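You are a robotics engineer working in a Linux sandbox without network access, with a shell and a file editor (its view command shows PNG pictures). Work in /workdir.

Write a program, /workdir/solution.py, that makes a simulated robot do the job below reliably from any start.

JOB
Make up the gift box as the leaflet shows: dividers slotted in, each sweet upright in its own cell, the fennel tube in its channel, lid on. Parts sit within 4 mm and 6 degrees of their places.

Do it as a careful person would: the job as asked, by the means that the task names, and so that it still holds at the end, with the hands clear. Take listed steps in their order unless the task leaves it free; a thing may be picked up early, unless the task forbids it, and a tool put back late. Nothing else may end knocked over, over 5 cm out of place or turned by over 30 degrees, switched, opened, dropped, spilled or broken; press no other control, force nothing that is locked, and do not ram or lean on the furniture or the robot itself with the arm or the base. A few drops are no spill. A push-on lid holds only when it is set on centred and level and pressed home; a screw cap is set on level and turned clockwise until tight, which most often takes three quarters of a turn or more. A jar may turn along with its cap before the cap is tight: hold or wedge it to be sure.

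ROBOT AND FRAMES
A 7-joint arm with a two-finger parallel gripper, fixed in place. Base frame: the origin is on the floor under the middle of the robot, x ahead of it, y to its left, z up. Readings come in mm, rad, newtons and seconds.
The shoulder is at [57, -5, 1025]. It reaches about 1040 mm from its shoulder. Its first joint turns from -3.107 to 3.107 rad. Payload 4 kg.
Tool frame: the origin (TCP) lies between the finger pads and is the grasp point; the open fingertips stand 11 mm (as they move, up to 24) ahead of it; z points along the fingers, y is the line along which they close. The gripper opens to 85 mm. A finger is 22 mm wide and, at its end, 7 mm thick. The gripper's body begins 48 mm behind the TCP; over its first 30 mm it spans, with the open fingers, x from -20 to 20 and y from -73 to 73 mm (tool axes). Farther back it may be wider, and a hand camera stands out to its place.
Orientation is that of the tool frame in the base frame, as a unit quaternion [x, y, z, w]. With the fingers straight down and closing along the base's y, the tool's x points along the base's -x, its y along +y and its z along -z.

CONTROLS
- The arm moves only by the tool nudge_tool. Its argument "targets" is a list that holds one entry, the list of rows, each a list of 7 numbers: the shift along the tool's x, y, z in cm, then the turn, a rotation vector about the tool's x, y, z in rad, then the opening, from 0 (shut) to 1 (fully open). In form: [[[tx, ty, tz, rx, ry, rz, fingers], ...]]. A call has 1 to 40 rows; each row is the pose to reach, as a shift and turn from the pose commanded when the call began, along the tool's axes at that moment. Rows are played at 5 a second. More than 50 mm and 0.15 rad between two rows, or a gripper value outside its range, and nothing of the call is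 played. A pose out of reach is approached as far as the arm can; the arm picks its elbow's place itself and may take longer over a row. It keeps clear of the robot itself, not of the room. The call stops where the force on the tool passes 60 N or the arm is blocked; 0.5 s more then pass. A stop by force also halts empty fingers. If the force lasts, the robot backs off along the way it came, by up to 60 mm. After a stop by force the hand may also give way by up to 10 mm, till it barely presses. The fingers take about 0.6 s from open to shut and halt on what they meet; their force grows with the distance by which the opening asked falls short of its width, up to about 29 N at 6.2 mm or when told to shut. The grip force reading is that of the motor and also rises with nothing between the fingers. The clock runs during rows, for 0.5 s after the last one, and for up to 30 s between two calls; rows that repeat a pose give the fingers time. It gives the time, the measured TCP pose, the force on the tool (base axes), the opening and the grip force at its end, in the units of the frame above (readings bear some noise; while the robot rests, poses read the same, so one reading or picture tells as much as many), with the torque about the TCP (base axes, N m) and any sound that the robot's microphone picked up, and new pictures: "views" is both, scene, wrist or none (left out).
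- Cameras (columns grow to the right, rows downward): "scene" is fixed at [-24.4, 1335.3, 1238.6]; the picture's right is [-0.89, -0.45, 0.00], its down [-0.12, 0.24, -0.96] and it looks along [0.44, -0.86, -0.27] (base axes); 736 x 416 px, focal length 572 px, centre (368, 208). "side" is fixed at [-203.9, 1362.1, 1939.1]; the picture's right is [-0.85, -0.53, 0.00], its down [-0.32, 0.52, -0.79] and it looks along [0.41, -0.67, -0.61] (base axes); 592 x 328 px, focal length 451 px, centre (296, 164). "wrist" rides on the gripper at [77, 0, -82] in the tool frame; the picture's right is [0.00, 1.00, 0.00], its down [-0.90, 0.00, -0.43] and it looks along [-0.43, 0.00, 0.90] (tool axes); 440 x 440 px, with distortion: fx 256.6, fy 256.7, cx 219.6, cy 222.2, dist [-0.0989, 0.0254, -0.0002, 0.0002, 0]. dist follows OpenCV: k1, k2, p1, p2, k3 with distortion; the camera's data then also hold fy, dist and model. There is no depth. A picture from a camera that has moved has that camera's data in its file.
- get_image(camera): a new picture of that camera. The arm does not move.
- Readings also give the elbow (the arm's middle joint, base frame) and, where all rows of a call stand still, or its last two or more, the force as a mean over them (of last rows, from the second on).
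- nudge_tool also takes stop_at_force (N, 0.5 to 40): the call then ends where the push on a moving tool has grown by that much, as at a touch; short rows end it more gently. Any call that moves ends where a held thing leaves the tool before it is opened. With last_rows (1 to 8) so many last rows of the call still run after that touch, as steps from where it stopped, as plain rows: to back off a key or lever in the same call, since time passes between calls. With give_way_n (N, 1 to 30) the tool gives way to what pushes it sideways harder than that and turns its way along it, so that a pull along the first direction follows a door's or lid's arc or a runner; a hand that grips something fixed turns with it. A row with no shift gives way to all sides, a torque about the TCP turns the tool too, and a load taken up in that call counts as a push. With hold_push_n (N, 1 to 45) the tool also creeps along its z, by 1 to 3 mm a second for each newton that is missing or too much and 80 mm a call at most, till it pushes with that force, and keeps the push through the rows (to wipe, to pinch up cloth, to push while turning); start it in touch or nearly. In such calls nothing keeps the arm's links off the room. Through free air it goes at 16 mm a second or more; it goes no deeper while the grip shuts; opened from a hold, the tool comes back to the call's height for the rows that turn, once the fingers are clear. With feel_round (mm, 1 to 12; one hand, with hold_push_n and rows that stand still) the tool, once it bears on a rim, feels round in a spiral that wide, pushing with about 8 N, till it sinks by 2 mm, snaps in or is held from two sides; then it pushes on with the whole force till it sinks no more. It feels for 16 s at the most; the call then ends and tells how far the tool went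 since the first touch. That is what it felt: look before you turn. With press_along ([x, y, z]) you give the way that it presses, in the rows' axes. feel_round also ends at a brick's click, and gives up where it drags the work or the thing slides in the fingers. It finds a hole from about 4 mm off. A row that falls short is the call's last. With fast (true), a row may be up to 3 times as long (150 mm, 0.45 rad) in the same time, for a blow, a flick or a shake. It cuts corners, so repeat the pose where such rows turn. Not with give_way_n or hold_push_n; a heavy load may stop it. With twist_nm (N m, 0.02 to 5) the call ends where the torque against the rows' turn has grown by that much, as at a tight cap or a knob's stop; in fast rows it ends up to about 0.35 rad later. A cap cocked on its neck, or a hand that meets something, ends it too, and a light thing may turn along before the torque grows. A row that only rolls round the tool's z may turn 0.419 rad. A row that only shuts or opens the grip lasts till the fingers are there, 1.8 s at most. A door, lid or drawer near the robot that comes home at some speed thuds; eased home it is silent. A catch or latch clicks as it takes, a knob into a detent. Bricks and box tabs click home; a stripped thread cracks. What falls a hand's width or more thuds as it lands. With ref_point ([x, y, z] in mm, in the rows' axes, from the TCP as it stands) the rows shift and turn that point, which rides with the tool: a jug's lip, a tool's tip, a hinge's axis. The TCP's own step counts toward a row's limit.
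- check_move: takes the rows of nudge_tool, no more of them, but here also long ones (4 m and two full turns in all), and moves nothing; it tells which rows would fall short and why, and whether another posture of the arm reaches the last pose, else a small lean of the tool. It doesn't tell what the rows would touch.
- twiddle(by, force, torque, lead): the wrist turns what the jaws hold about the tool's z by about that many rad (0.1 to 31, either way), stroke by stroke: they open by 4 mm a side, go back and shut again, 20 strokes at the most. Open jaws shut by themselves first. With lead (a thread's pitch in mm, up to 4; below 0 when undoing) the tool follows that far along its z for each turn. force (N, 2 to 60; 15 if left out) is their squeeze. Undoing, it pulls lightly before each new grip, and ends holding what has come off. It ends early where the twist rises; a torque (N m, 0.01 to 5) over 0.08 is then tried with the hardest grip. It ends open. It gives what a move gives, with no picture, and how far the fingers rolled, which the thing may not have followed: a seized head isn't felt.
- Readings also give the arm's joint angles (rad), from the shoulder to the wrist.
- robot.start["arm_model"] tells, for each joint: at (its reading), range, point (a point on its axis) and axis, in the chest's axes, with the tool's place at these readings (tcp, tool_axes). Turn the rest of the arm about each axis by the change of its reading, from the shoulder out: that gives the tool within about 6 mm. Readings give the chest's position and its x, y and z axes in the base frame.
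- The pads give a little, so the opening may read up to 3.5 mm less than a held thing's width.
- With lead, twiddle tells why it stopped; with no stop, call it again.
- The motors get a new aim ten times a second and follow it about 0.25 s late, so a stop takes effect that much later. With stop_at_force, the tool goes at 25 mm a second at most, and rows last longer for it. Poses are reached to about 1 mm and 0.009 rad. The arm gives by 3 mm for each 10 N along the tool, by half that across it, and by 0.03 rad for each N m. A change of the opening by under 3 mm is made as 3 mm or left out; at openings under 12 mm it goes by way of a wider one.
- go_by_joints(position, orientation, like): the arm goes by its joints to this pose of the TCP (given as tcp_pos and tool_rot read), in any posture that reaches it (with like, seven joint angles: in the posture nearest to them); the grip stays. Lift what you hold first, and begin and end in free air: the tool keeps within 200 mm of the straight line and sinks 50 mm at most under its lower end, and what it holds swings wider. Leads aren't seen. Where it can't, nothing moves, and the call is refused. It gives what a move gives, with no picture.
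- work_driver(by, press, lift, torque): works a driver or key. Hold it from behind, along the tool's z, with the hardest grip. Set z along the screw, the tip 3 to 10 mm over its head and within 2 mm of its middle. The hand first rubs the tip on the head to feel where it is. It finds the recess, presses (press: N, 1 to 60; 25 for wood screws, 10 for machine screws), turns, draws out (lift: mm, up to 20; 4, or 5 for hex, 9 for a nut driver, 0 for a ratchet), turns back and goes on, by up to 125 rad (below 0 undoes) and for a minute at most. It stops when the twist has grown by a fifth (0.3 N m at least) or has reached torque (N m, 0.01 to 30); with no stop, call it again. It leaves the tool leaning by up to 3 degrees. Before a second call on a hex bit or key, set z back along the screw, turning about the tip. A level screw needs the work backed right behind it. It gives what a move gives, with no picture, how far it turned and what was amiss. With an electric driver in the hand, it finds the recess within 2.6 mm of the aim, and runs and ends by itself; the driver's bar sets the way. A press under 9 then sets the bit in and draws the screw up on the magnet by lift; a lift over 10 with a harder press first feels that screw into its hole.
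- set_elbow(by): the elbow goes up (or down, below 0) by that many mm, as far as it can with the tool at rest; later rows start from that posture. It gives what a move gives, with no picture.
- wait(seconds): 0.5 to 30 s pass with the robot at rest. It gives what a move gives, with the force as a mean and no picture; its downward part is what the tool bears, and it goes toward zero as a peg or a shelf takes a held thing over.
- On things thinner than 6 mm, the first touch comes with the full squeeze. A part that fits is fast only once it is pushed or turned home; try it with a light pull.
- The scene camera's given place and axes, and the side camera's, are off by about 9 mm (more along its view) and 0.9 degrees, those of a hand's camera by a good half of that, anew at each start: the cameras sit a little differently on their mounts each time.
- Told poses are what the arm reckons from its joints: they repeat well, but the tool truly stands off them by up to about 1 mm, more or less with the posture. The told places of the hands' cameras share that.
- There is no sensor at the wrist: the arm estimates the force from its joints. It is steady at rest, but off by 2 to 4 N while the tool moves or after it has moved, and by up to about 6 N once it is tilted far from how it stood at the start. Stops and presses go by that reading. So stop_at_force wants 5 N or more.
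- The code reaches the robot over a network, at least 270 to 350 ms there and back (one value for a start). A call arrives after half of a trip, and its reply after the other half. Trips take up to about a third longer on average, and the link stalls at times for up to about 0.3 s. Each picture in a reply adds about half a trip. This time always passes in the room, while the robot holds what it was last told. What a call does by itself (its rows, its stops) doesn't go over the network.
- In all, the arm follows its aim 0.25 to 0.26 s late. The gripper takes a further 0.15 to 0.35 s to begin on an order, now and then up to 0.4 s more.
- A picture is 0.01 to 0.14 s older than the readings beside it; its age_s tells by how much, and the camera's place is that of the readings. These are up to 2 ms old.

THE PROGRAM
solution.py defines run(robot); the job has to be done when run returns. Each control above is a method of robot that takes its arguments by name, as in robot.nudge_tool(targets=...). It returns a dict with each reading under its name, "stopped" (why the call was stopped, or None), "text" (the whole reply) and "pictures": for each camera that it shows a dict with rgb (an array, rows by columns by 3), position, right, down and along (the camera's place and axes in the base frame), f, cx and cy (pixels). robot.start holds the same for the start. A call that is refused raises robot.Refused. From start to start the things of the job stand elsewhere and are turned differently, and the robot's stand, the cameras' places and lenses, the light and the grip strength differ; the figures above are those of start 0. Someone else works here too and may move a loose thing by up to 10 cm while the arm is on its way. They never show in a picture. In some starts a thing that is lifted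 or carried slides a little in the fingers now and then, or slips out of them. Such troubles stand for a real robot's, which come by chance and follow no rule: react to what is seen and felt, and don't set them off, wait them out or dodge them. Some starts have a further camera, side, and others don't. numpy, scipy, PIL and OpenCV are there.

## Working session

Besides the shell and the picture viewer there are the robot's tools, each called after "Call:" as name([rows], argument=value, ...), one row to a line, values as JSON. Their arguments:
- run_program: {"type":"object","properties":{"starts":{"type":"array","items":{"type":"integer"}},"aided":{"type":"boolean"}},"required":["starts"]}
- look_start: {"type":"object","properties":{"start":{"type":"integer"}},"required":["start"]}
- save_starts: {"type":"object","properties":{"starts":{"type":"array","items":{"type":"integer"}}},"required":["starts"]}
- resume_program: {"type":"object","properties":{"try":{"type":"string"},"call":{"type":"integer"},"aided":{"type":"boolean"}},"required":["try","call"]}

Start 0 reads:
time: 0.0
tcp_pos: [347.0, -246.7, 1076.0]
tool_rot: [0.0, 1.0, 0.0, 0.0]
ft_force: [0.0, 0.0, 0.0]
ft_torque: [0.0, 0.0, 0.0]
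gripper_width: 85.1
finger_force: 0.1
joint angles: [-0.529, 0.161, 0.222, 1.587, -0.035, 1.398, -2.388]
elbow: [117.0, -40.1, 1440.1]
chest position: [0.0, 0.2, 1025.0]
chest axes: [[1.0, 0.0, 0.0], [0.0, 1.0, 0.0], [0.0, 0.0, 1.0]]
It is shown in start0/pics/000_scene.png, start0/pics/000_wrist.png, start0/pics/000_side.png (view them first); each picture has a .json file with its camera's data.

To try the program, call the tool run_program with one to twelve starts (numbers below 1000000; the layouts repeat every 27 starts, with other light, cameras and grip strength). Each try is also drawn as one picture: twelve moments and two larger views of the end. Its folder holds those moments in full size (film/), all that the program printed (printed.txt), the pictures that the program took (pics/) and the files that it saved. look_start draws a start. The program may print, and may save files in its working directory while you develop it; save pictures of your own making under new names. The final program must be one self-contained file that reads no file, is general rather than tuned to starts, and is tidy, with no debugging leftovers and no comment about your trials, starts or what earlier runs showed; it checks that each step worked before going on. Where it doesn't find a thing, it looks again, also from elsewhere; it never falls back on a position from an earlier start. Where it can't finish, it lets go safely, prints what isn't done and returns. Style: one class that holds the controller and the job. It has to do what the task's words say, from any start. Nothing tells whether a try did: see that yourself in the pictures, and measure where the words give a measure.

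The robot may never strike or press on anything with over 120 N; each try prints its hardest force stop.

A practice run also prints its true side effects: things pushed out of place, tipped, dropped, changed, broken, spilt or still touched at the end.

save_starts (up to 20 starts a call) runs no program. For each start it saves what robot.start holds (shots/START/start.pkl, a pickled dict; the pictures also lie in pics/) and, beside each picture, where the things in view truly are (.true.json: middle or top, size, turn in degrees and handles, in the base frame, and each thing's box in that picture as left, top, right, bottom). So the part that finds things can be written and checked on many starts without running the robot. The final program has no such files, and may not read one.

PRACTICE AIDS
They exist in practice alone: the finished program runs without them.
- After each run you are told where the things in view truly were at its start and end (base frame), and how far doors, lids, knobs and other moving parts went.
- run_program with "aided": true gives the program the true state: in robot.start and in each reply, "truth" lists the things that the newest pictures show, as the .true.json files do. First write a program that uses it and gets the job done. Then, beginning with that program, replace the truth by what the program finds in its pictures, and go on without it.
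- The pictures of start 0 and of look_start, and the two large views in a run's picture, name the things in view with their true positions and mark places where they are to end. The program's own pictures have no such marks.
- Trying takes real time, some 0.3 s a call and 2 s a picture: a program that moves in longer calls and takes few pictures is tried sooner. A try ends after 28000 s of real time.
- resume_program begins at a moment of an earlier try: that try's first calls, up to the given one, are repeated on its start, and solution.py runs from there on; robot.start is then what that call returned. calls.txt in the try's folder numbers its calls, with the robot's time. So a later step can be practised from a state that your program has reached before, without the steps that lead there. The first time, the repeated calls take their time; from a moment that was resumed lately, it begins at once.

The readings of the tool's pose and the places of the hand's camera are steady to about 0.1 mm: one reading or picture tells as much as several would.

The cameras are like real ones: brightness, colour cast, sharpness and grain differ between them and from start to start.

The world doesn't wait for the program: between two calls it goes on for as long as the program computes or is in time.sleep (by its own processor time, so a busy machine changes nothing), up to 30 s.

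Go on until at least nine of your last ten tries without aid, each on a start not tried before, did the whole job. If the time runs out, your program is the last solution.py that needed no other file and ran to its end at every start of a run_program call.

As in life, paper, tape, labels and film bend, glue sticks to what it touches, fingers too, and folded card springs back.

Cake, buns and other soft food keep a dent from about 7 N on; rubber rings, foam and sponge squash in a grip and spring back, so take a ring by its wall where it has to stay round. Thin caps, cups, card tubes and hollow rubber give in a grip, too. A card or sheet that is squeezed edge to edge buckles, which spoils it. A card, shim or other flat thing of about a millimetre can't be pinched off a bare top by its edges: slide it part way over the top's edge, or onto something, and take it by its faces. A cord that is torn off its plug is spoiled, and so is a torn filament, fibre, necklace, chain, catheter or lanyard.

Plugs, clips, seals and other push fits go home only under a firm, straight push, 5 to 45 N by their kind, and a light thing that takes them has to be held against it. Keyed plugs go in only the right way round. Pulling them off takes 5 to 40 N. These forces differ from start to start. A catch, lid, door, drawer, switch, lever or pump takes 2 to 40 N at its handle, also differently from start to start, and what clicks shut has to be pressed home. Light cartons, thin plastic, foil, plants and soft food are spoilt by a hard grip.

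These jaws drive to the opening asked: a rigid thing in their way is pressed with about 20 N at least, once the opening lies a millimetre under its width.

```bash
cd /workdir; ls -laR . | head -50; for f in start0/pics/*.json; do echo $f; cat $f; echo; done; nproc; free -g; python3 -V
```

```text
.:
total 16
drwxr-xr-x  4 agent agent 4096 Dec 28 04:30 .
drwxr-xr-x 22 root  root  4096 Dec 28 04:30 ..
drwxr-xr-x  2 agent agent 4096 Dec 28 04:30 pics
drwxr-xr-x  3 agent agent 4096 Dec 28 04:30 start0

./pics:
total 8
drwxr-xr-x 2 agent agent 4096 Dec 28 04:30 .
drwxr-xr-x 4 agent agent 4096 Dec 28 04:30 ..

./start0:
total 12
drwxr-xr-x 3 agent agent 4096 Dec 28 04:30 .
drwxr-xr-x 4 agent agent 4096 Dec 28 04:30 ..
drwxr-xr-x 2 agent agent 4096 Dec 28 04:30 pics

./start0/pics:
total 1100
drwxr-xr-x 2 agent agent   4096 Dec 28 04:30 .
drwxr-xr-x 3 agent agent   4096 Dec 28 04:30 ..
-rw-r--r-- 1 agent agent    197 Jan  1  1970 000_scene.json
-rw-r--r-- 1 agent agent 456281 Jan  1  1970 000_scene.png
-rw-r--r-- 1 agent agent    198 Jan  1  1970 000_side.json
-rw-r--r-- 1 agent agent 365841 Jan  1  1970 000_side.png
-rw-r--r-- 1 agent agent    273 Jan  1  1970 000_wrist.json
-rw-r--r-- 1 agent agent 275817 Jan  1  1970 000_wrist.png
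start0/pics/000_scene.json
{"position": [-24.4, 1335.3, 1238.6], "right": [-0.8916, -0.4528, 0.0], "down": [-0.1237, 0.2435, -0.962], "along": [0.4356, -0.8577, -0.2731], "f": 571.5, "cx": 368.0, "cy": 208.0, "age_s": 0.099}
start0/pics/000_side.json
{"position": [-203.9, 1362.1, 1939.1], "right": [-0.851, -0.5252, 0.0], "down": [-0.3224, 0.5223, -0.7895], "along": [0.4147, -0.6718, -0.6138], "f": 450.6, "cx": 296.0, "cy": 164.0, "age_s": 0.063}
start0/pics/000_wrist.json
{"position": [269.3, -246.7, 1157.8], "right": [0.0007, 1.0, 0.0004], "down": [0.9031, -0.0008, 0.4294], "along": [0.4294, 0.0001, -0.9031], "f": 256.6, "cx": 219.6, "cy": 222.2, "fy": 256.7, "dist": [-0.0989, 0.0254, -0.0002, 0.0002, 0], "model": "radial", "age_s": 0.019}
2
               total        used        free      shared  buff/cache   available
Mem:               3           0           3           0           0           3
Swap:              0           0           0
Python 3.13.15
```

View /workdir/start0/pics/000_scene.png

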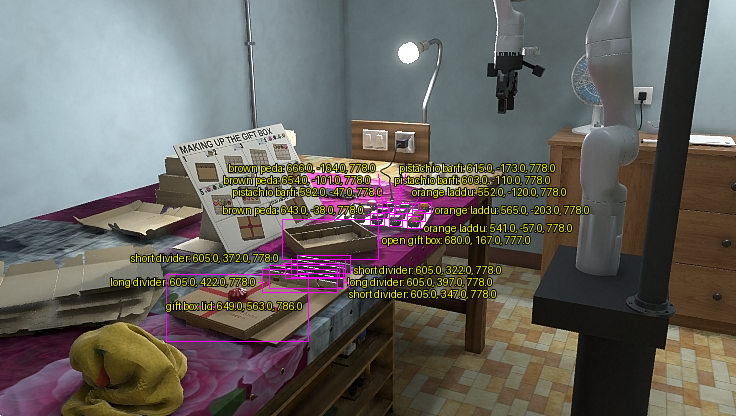

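View /workdir/start0/pics/000_wrist.png

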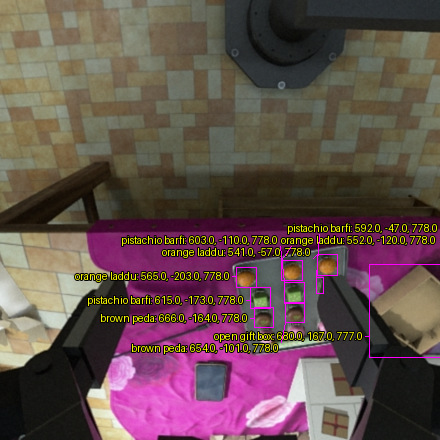

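View /workdir/start0/pics/000_side.png

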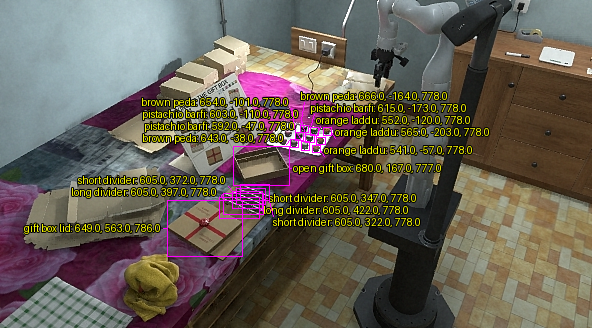

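Call:
save_starts(starts=[0,1,2,3,4,5,6,7,8,9,10,11,12,13,14,15,16,17,18,19])

```text
shots/0: start.pkl, pics/000_scene.true.json, pics/000_wrist.true.json, pics/000_side.true.json
shots/1: start.pkl, pics/000_scene.true.json, pics/000_wrist.true.json, pics/000_side.true.json
shots/2: start.pkl, pics/000_scene.true.json, pics/000_wrist.true.json, pics/000_side.true.json
shots/3: start.pkl, pics/000_scene.true.json, pics/000_wrist.true.json, pics/000_side.true.json
shots/4: start.pkl, pics/000_scene.true.json, pics/000_wrist.true.json, pics/000_side.true.json
shots/5: start.pkl, pics/000_scene.true.json, pics/000_wrist.true.json, pics/000_side.true.json
shots/6: start.pkl, pics/000_scene.true.json, pics/000_wrist.true.json, pics/000_side.true.json
shots/7: start.pkl, pics/000_scene.true.json, pics/000_wrist.true.json, pics/000_side.true.json
shots/8: start.pkl, pics/000_scene.true.json, pics/000_wrist.true.json, pics/000_side.true.json
shots/9: start.pkl, pics/000_scene.true.json, pics/000_wrist.true.json, pics/000_side.true.json
shots/10: start.pkl, pics/000_scene.true.json, pics/000_wrist.true.json, pics/000_side.true.json
shots/11: start.pkl, pics/000_scene.true.json, pics/000_wrist.true.json, pics/000_side.true.json
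shots/12: start.pkl, pics/000_scene.true.json, pics/000_wrist.true.json, pics/000_side.true.json
shots/13: start.pkl, pics/000_scene.true.json, pics/000_wrist.true.json, pics/000_side.true.json
shots/14: start.pkl, pics/000_scene.true.json, pics/000_wrist.true.json, pics/000_side.true.json
shots/15: start.pkl, pics/000_scene.true.json, pics/000_wrist.true.json, pics/000_side.true.json
shots/16: start.pkl, pics/000_scene.true.json, pics/000_wrist.true.json, pics/000_side.true.json
shots/17: start.pkl, pics/000_scene.true.json, pics/000_wrist.true.json, pics/000_side.true.json
shots/18: start.pkl, pics/000_scene.true.json, pics/000_wrist.true.json, pics/000_side.true.json
shots/19: start.pkl, pics/000_scene.true.json, pics/000_wrist.true.json, pics/000_side.true.json
```

```bash
cd /workdir; ls shots/0 shots/0/pics; for f in shots/0/pics/*.true.json; do echo $f; cat $f; echo; done; python3 -c "
import pickle
d=pickle.load(open('shots/0/start.pkl','rb'))
for k,v in d.items():
    if k!='pictures': print(k,':',v)
for k,v in d['pictures'].items():
    print(k,{a:(b if a!='rgb' else b.shape) for a,b in v.items()})
"; pip list 2>/dev/null
```

```text
shots/0:
pics
start.pkl

shots/0/pics:
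000_scene.json
000_scene.png
000_scene.true.json
000_side.json
000_side.png
000_side.true.json
000_wrist.json
000_wrist.png
000_wrist.true.json
shots/0/pics/000_scene.true.json
{"time_s": 0.0, "things": [{"name": "open gift box", "centre": [680.0, 167.0, 777.0], "size": [190.0, 166.0, 35.0], "yaw": -128.0, "tilt": 0, "foot_top_z": [760.0, 795.0], "box": [282, 219, 378, 259]}, {"name": "long divider", "centre": [605.0, 422.0, 778.0], "size": [182.0, 3.0, 20.0], "yaw": 0.0, "tilt": 0, "foot_top_z": [768.0, 788.0], "box": [262, 269, 337, 292]}, {"name": "long divider", "centre": [605.0, 397.0, 778.0], "size": [182.0, 3.0, 20.0], "yaw": 0.0, "tilt": 0, "foot_top_z": [768.0, 788.0], "box": [269, 265, 343, 288]}, {"name": "short divider", "centre": [605.0, 372.0, 778.0], "size": [136.0, 3.0, 20.0], "yaw": 0.0, "tilt": 0, "foot_top_z": [768.0, 788.0], "box": [285, 263, 339, 278]}, {"name": "short divider", "centre": [605.0, 347.0, 778.0], "size": [136.0, 3.0, 20.0], "yaw": 0.0, "tilt": 0, "foot_top_z": [768.0, 788.0], "box": [291, 259, 345, 277]}, {"name": "short divider", "centre": [605.0, 322.0, 778.0], "size": [136.0, 3.0, 20.0], "yaw": 0.0, "tilt": 0, "foot_top_z": [768.0, 788.0], "box": [297, 255, 350, 273]}, {"name": "gift box lid", "centre": [649.0, 563.0, 786.0], "size": [199.0, 175.0, 37.0], "yaw": 175.0, "tilt": 0, "foot_top_z": [768.0, 805.0], "box": [166, 274, 308, 341]}, {"name": "orange laddu", "centre": [541.0, -57.0, 778.0], "size": [36.0, 35.0, 28.0], "yaw": -80.0, "tilt": 0, "foot_top_z": [764.0, 792.0], "box": [407, 216, 420, 228]}, {"name": "orange laddu", "centre": [552.0, -120.0, 778.0], "size": [36.0, 35.0, 28.0], "yaw": -80.0, "tilt": 0, "foot_top_z": [764.0, 792.0], "box": [412, 210, 425, 221]}, {"name": "orange laddu", "centre": [565.0, -203.0, 778.0],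 "size": [36.0, 35.0, 28.0], "yaw": 177.0, "tilt": 0, "foot_top_z": [764.0, 792.0], "box": [418, 202, 431, 213]}, {"name": "pistachio barfi", "centre": [592.0, -47.0, 778.0], "size": [36.0, 35.0, 28.0], "yaw": -80.0, "tilt": 0, "foot_top_z": [764.0, 792.0], "box": [389, 214, 402, 226]}, {"name": "pistachio barfi", "centre": [603.0, -110.0, 778.0], "size": [36.0, 35.0, 28.0], "yaw": -80.0, "tilt": 0, "foot_top_z": [764.0, 792.0], "box": [394, 208, 407, 220]}, {"name": "pistachio barfi", "centre": [615.0, -173.0, 778.0], "size": [36.0, 35.0, 28.0], "yaw": -80.0, "tilt": 0, "foot_top_z": [764.0, 792.0], "box": [399, 203, 412, 213]}, {"name": "brown peda", "centre": [643.0, -38.0, 778.0], "size": [36.0, 35.0, 28.0], "yaw": -80.0, "tilt": 0, "foot_top_z": [764.0, 792.0], "box": [370, 213, 384, 225]}, {"name": "brown peda", "centre": [654.0, -101.0, 778.0], "size": [36.0, 35.0, 28.0], "yaw": -80.0, "tilt": 0, "foot_top_z": [764.0, 792.0], "box": [377, 207, 389, 218]}, {"name": "brown peda", "centre": [666.0, -164.0, 778.0], "size": [36.0, 35.0, 28.0], "yaw": -80.0, "tilt": 0, "foot_top_z": [764.0, 792.0], "box": [382, 202, 395, 212]}]}
shots/0/pics/000_side.true.json
{"time_s": 0.0, "things": [{"name": "open gift box", "centre": [680.0, 167.0, 777.0], "size": [190.0, 166.0, 35.0], "yaw": -128.0, "tilt": 0, "foot_top_z": [760.0, 795.0], "box": [233, 146, 289, 185]}, {"name": "long divider", "centre": [605.0, 422.0, 778.0], "size": [182.0, 3.0, 20.0], "yaw": 0.0, "tilt": 0, "foot_top_z": [768.0, 788.0], "box": [219, 197, 259, 218]}, {"name": "long divider", "centre": [605.0, 397.0, 778.0], "size": [182.0, 3.0, 20.0], "yaw": 0.0, "tilt": 0, "foot_top_z": [768.0, 788.0], "box": [223, 193, 263, 214]}, {"name": "short divider", "centre": [605.0, 372.0, 778.0], "size": [136.0, 3.0, 20.0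], "yaw": 0.0, "tilt": 0, "foot_top_z": [768.0, 788.0], "box": [232, 191, 262, 208]}, {"name": "short divider", "centre": [605.0, 347.0, 778.0], "size": [136.0, 3.0, 20.0], "yaw": 0.0, "tilt": 0, "foot_top_z": [768.0, 788.0], "box": [236, 188, 265, 204]}, {"name": "short divider", "centre": [605.0, 322.0, 778.0], "size": [136.0, 3.0, 20.0], "yaw": 0.0, "tilt": 0, "foot_top_z": [768.0, 788.0], "box": [240, 184, 269, 200]}, {"name": "gift box lid", "centre": [649.0, 563.0, 786.0], "size": [199.0, 175.0, 37.0], "yaw": 175.0, "tilt": 0, "foot_top_z": [768.0, 805.0], "box": [167, 200, 242, 256]}, {"name": "orange laddu", "centre": [541.0, -57.0, 778.0], "size": [36.0, 35.0, 28.0], "yaw": -80.0, "tilt": 0, "foot_top_z": [764.0, 792.0], "box": [312, 145, 320, 152]}, {"name": "orange laddu", "centre": [552.0, -120.0, 778.0], "size": [36.0, 35.0, 28.0], "yaw": -80.0, "tilt": 0, "foot_top_z": [764.0, 792.0], "box": [316, 137, 325, 144]}, {"name": "orange laddu", "centre": [565.0, -203.0, 778.0], "size": [36.0, 35.0, 28.0], "yaw": 177.0, "tilt": 0, "foot_top_z": [764.0, 792.0], "box": [323, 127, 331, 135]}, {"name": "pistachio barfi", "centre": [592.0, -47.0, 778.0], "size": [36.0, 35.0, 28.0], "yaw": -80.0, "tilt": 0, "foot_top_z": [764.0, 792.0], "box": [301, 141, 309, 150]}, {"name": "pistachio barfi", "centre": [603.0, -110.0, 778.0], "size": [36.0, 35.0, 28.0], "yaw": -80.0, "tilt": 0, "foot_top_z": [764.0, 792.0], "box": [305, 134, 314, 142]}, {"name": "pistachio barfi", "centre": [615.0, -173.0, 778.0], "size": [36.0, 35.0, 28.0], "yaw": -80.0, "tilt": 0, "foot_top_z": [764.0, 792.0], "box": [310, 127, 318, 135]}, {"name": "brown peda", "centre": [643.0, -38.0, 778.0], "size": [36.0, 35.0, 28.0], "yaw": -80.0, "tilt": 0, "foot_top_z": [764.0, 792.0], "box": [290, 139, 298, 147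]}, {"name": "brown peda", "centre": [654.0, -101.0, 778.0], "size": [36.0, 35.0, 28.0], "yaw": -80.0, "tilt": 0, "foot_top_z": [764.0, 792.0], "box": [295, 132, 303, 140]}, {"name": "brown peda", "centre": [666.0, -164.0, 778.0], "size": [36.0, 35.0, 28.0], "yaw": -80.0, "tilt": 0, "foot_top_z": [764.0, 792.0], "box": [300, 125, 308, 132]}]}
shots/0/pics/000_wrist.true.json
{"time_s": 0.0, "things": [{"name": "open gift box", "centre": [680.0, 167.0, 777.0], "size": [190.0, 166.0, 35.0], "yaw": -128.0, "tilt": 0, "foot_top_z": [760.0, 795.0], "box": [369, 264, 448, 357]}, {"name": "long divider", "centre": [605.0, 422.0, 778.0], "size": [182.0, 3.0, 20.0], "yaw": 0.0, "tilt": 0, "foot_top_z": [768.0, 788.0]}, {"name": "long divider", "centre": [605.0, 397.0, 778.0], "size": [182.0, 3.0, 20.0], "yaw": 0.0, "tilt": 0, "foot_top_z": [768.0, 788.0]}, {"name": "short divider", "centre": [605.0, 372.0, 778.0], "size": [136.0, 3.0, 20.0], "yaw": 0.0, "tilt": 0, "foot_top_z": [768.0, 788.0]}, {"name": "short divider", "centre": [605.0, 347.0, 778.0], "size": [136.0, 3.0, 20.0], "yaw": 0.0, "tilt": 0, "foot_top_z": [768.0, 788.0]}, {"name": "short divider", "centre": [605.0, 322.0, 778.0], "size": [136.0, 3.0, 20.0], "yaw": 0.0, "tilt": 0, "foot_top_z": [768.0, 788.0]}, {"name": "gift box lid", "centre": [649.0, 563.0, 786.0], "size": [199.0, 175.0, 37.0], "yaw": 175.0, "tilt": 0, "foot_top_z": [768.0, 805.0]}, {"name": "orange laddu", "centre": [541.0, -57.0, 778.0], "size": [36.0, 35.0, 28.0], "yaw": -80.0, "tilt": 0, "foot_top_z": [764.0, 792.0], "box": [317, 254, 337, 275]}, {"name": "orange laddu", "centre": [552.0, -120.0, 778.0], "size": [36.0, 35.0, 28.0], "yaw": -80.0, "tilt": 0, "foot_top_z": [764.0, 792.0], "box": [281, 260, 302, 280]}, {"name": "orange laddu", "centre":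 [565.0, -203.0, 778.0], "size": [36.0, 35.0, 28.0], "yaw": 177.0, "tilt": 0, "foot_top_z": [764.0, 792.0], "box": [236, 267, 256, 287]}, {"name": "pistachio barfi", "centre": [592.0, -47.0, 778.0], "size": [36.0, 35.0, 28.0], "yaw": -80.0, "tilt": 0, "foot_top_z": [764.0, 792.0], "box": [316, 277, 323, 293]}, {"name": "pistachio barfi", "centre": [603.0, -110.0, 778.0], "size": [36.0, 35.0, 28.0], "yaw": -80.0, "tilt": 0, "foot_top_z": [764.0, 792.0], "box": [284, 282, 304, 303]}, {"name": "pistachio barfi", "centre": [615.0, -173.0, 778.0], "size": [36.0, 35.0, 28.0], "yaw": -80.0, "tilt": 0, "foot_top_z": [764.0, 792.0], "box": [250, 287, 270, 308]}, {"name": "brown peda", "centre": [643.0, -38.0, 778.0], "size": [36.0, 35.0, 28.0], "yaw": -80.0, "tilt": 0, "foot_top_z": [764.0, 792.0]}, {"name": "brown peda", "centre": [654.0, -101.0, 778.0], "size": [36.0, 35.0, 28.0], "yaw": -80.0, "tilt": 0, "foot_top_z": [764.0, 792.0], "box": [285, 302, 304, 322]}, {"name": "brown peda", "centre": [666.0, -164.0, 778.0], "size": [36.0, 35.0, 28.0], "yaw": -80.0, "tilt": 0, "foot_top_z": [764.0, 792.0], "box": [254, 307, 273, 327]}]}
stopped : None
text : time: 0.0
tcp_pos: [347.0, -246.7, 1076.0]
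tool_rot: [0.0, 1.0, 0.0, 0.0]
ft_force: [0.0, 0.0, 0.0]
ft_torque: [0.0, 0.0, 0.0]
gripper_width: 85.1
finger_force: 0.1
joint angles: [-0.529, 0.161, 0.222, 1.587, -0.035, 1.398, -2.388]
elbow: [117.0, -40.1, 1440.1]
chest position: [0.0, 0.2, 1025.0]
chest axes: [[1.0, 0.0, 0.0], [0.0, 1.0, 0.0], [0.0, 0.0, 1.0]]
time : 0.0
tcp_pos : [347.0, -246.7, 1076.0]
tool_rot : [0.0, 1.0, 0.0, 0.0]
ft_force : [0.0, 0.0, 0.0]
ft_torque : [0.0, 0.0, 0.0]
gripper_width : 85.1
finger_force : 0.1
joint angles : [-0.529, 0.161, 0.222, 1.587, -0.035, 1.398, -2.388]
elbow : [117.0, -40.1, 1440.1]
chest position : [0.0, 0.2, 1025.0]
chest axes : [[1.0, 0.0, 0.0], [0.0, 1.0, 0.0], [0.0, 0.0, 1.0]]
arm_model : {'at': [-0.52866, 0.16109, 0.22183, 1.58563, -0.0356, 1.39836, -2.38744], 'range': [[-3.05433, 3.05433], [-2.19911, 2.19911], [-3.05433, 3.05433], [0.03491, 2.53073], [-3.05433, 3.05433], [-2.04204, 2.04204], [-3.05433, 3.05433]], 'point': [[60.0, 0.0, -128.4], [57.3, -4.6, 0.0], [83.2, -27.2, 207.7], [116.7, -39.5, 415.1], [270.8, -175.4, 379.2], [347.0, -246.7, 361.0], [347.1, -246.6, 193.6]], 'axis': [[0.0, 0.0, 1.0], [0.5044, 0.8635, 0.0], [-0.1386, 0.0809, -0.987], [0.6795, 0.7328, -0.0353], [-0.7183, 0.6743, 0.1712], [0.6844, 0.7291, -0.0002], [-0.0001, 0.0003, 1.0]], 'slides': [False, False, False, False, False, False, False], 'tcp': [347.1, -246.7, 51.5], 'tool_axes': [[-1.0, -0.0004, -0.0001], [-0.0004, 1.0, -0.0003], [0.0001, -0.0003, -1.0]]}
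scene {'position': array([ -24.4, 1335.3, 1238.6]), 'right': array([-0.8916, -0.4528,  0.    ]), 'down': array([-0.1237,  0.2435, -0.962 ]), 'along': array([ 0.4356, -0.8577, -0.2731]), 'f': 571.5, 'cx': 368.0, 'cy': 208.0, 'age_s': 0.099, 'rgb': (416, 736, 3)}
wrist {'position': array([ 269.3, -246.7, 1157.8]), 'right': array([7.e-04, 1.e+00, 4.e-04]), 'down': array([ 9.031e-01, -8.000e-04,  4.294e-01]), 'along': array([ 4.294e-01,  1.000e-04, -9.031e-01]), 'f': 256.6, 'cx': 219.6, 'cy': 222.2, 'fy': 256.7, 'dist': array([-0.0989,  0.0254, -0.0002,  0.0002,  0.    ]), 'model': 'radial', 'age_s': 0.019, 'rgb': (440, 440, 3)}
side {'position': array([-203.9, 1362.1, 1939.1]), 'right': array([-0.851 , -0.5252,  0.    ]), 'down': array([-0.3224,  0.5223, -0.7895]), 'along': array([ 0.4147, -0.6718, -0.6138]), 'f': 450.6, 'cx': 296.0, 'cy': 164.0, 'age_s': 0.063, 'rgb': (328, 592, 3)}
```

Call:
save_starts(starts=[20,21,22,23,24,25,26,27,28,29])

```text
shots/20: start.pkl, pics/000_scene.true.json, pics/000_wrist.true.json, pics/000_side.true.json
shots/21: start.pkl, pics/000_scene.true.json, pics/000_wrist.true.json, pics/000_side.true.json
shots/22: start.pkl, pics/000_scene.true.json, pics/000_wrist.true.json, pics/000_side.true.json
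shots/23: start.pkl, pics/000_scene.true.json, pics/000_wrist.true.json, pics/000_side.true.json
shots/24: start.pkl, pics/000_scene.true.json, pics/000_wrist.true.json, pics/000_side.true.json
shots/25: start.pkl, pics/000_scene.true.json, pics/000_wrist.true.json, pics/000_side.true.json
shots/26: start.pkl, pics/000_scene.true.json, pics/000_wrist.true.json, pics/000_side.true.json
shots/27: start.pkl, pics/000_scene.true.json, pics/000_wrist.true.json, pics/000_side.true.json
shots/28: start.pkl, pics/000_scene.true.json, pics/000_wrist.true.json, pics/000_side.true.json
shots/29: start.pkl, pics/000_scene.true.json, pics/000_wrist.true.json, pics/000_side.true.json
```

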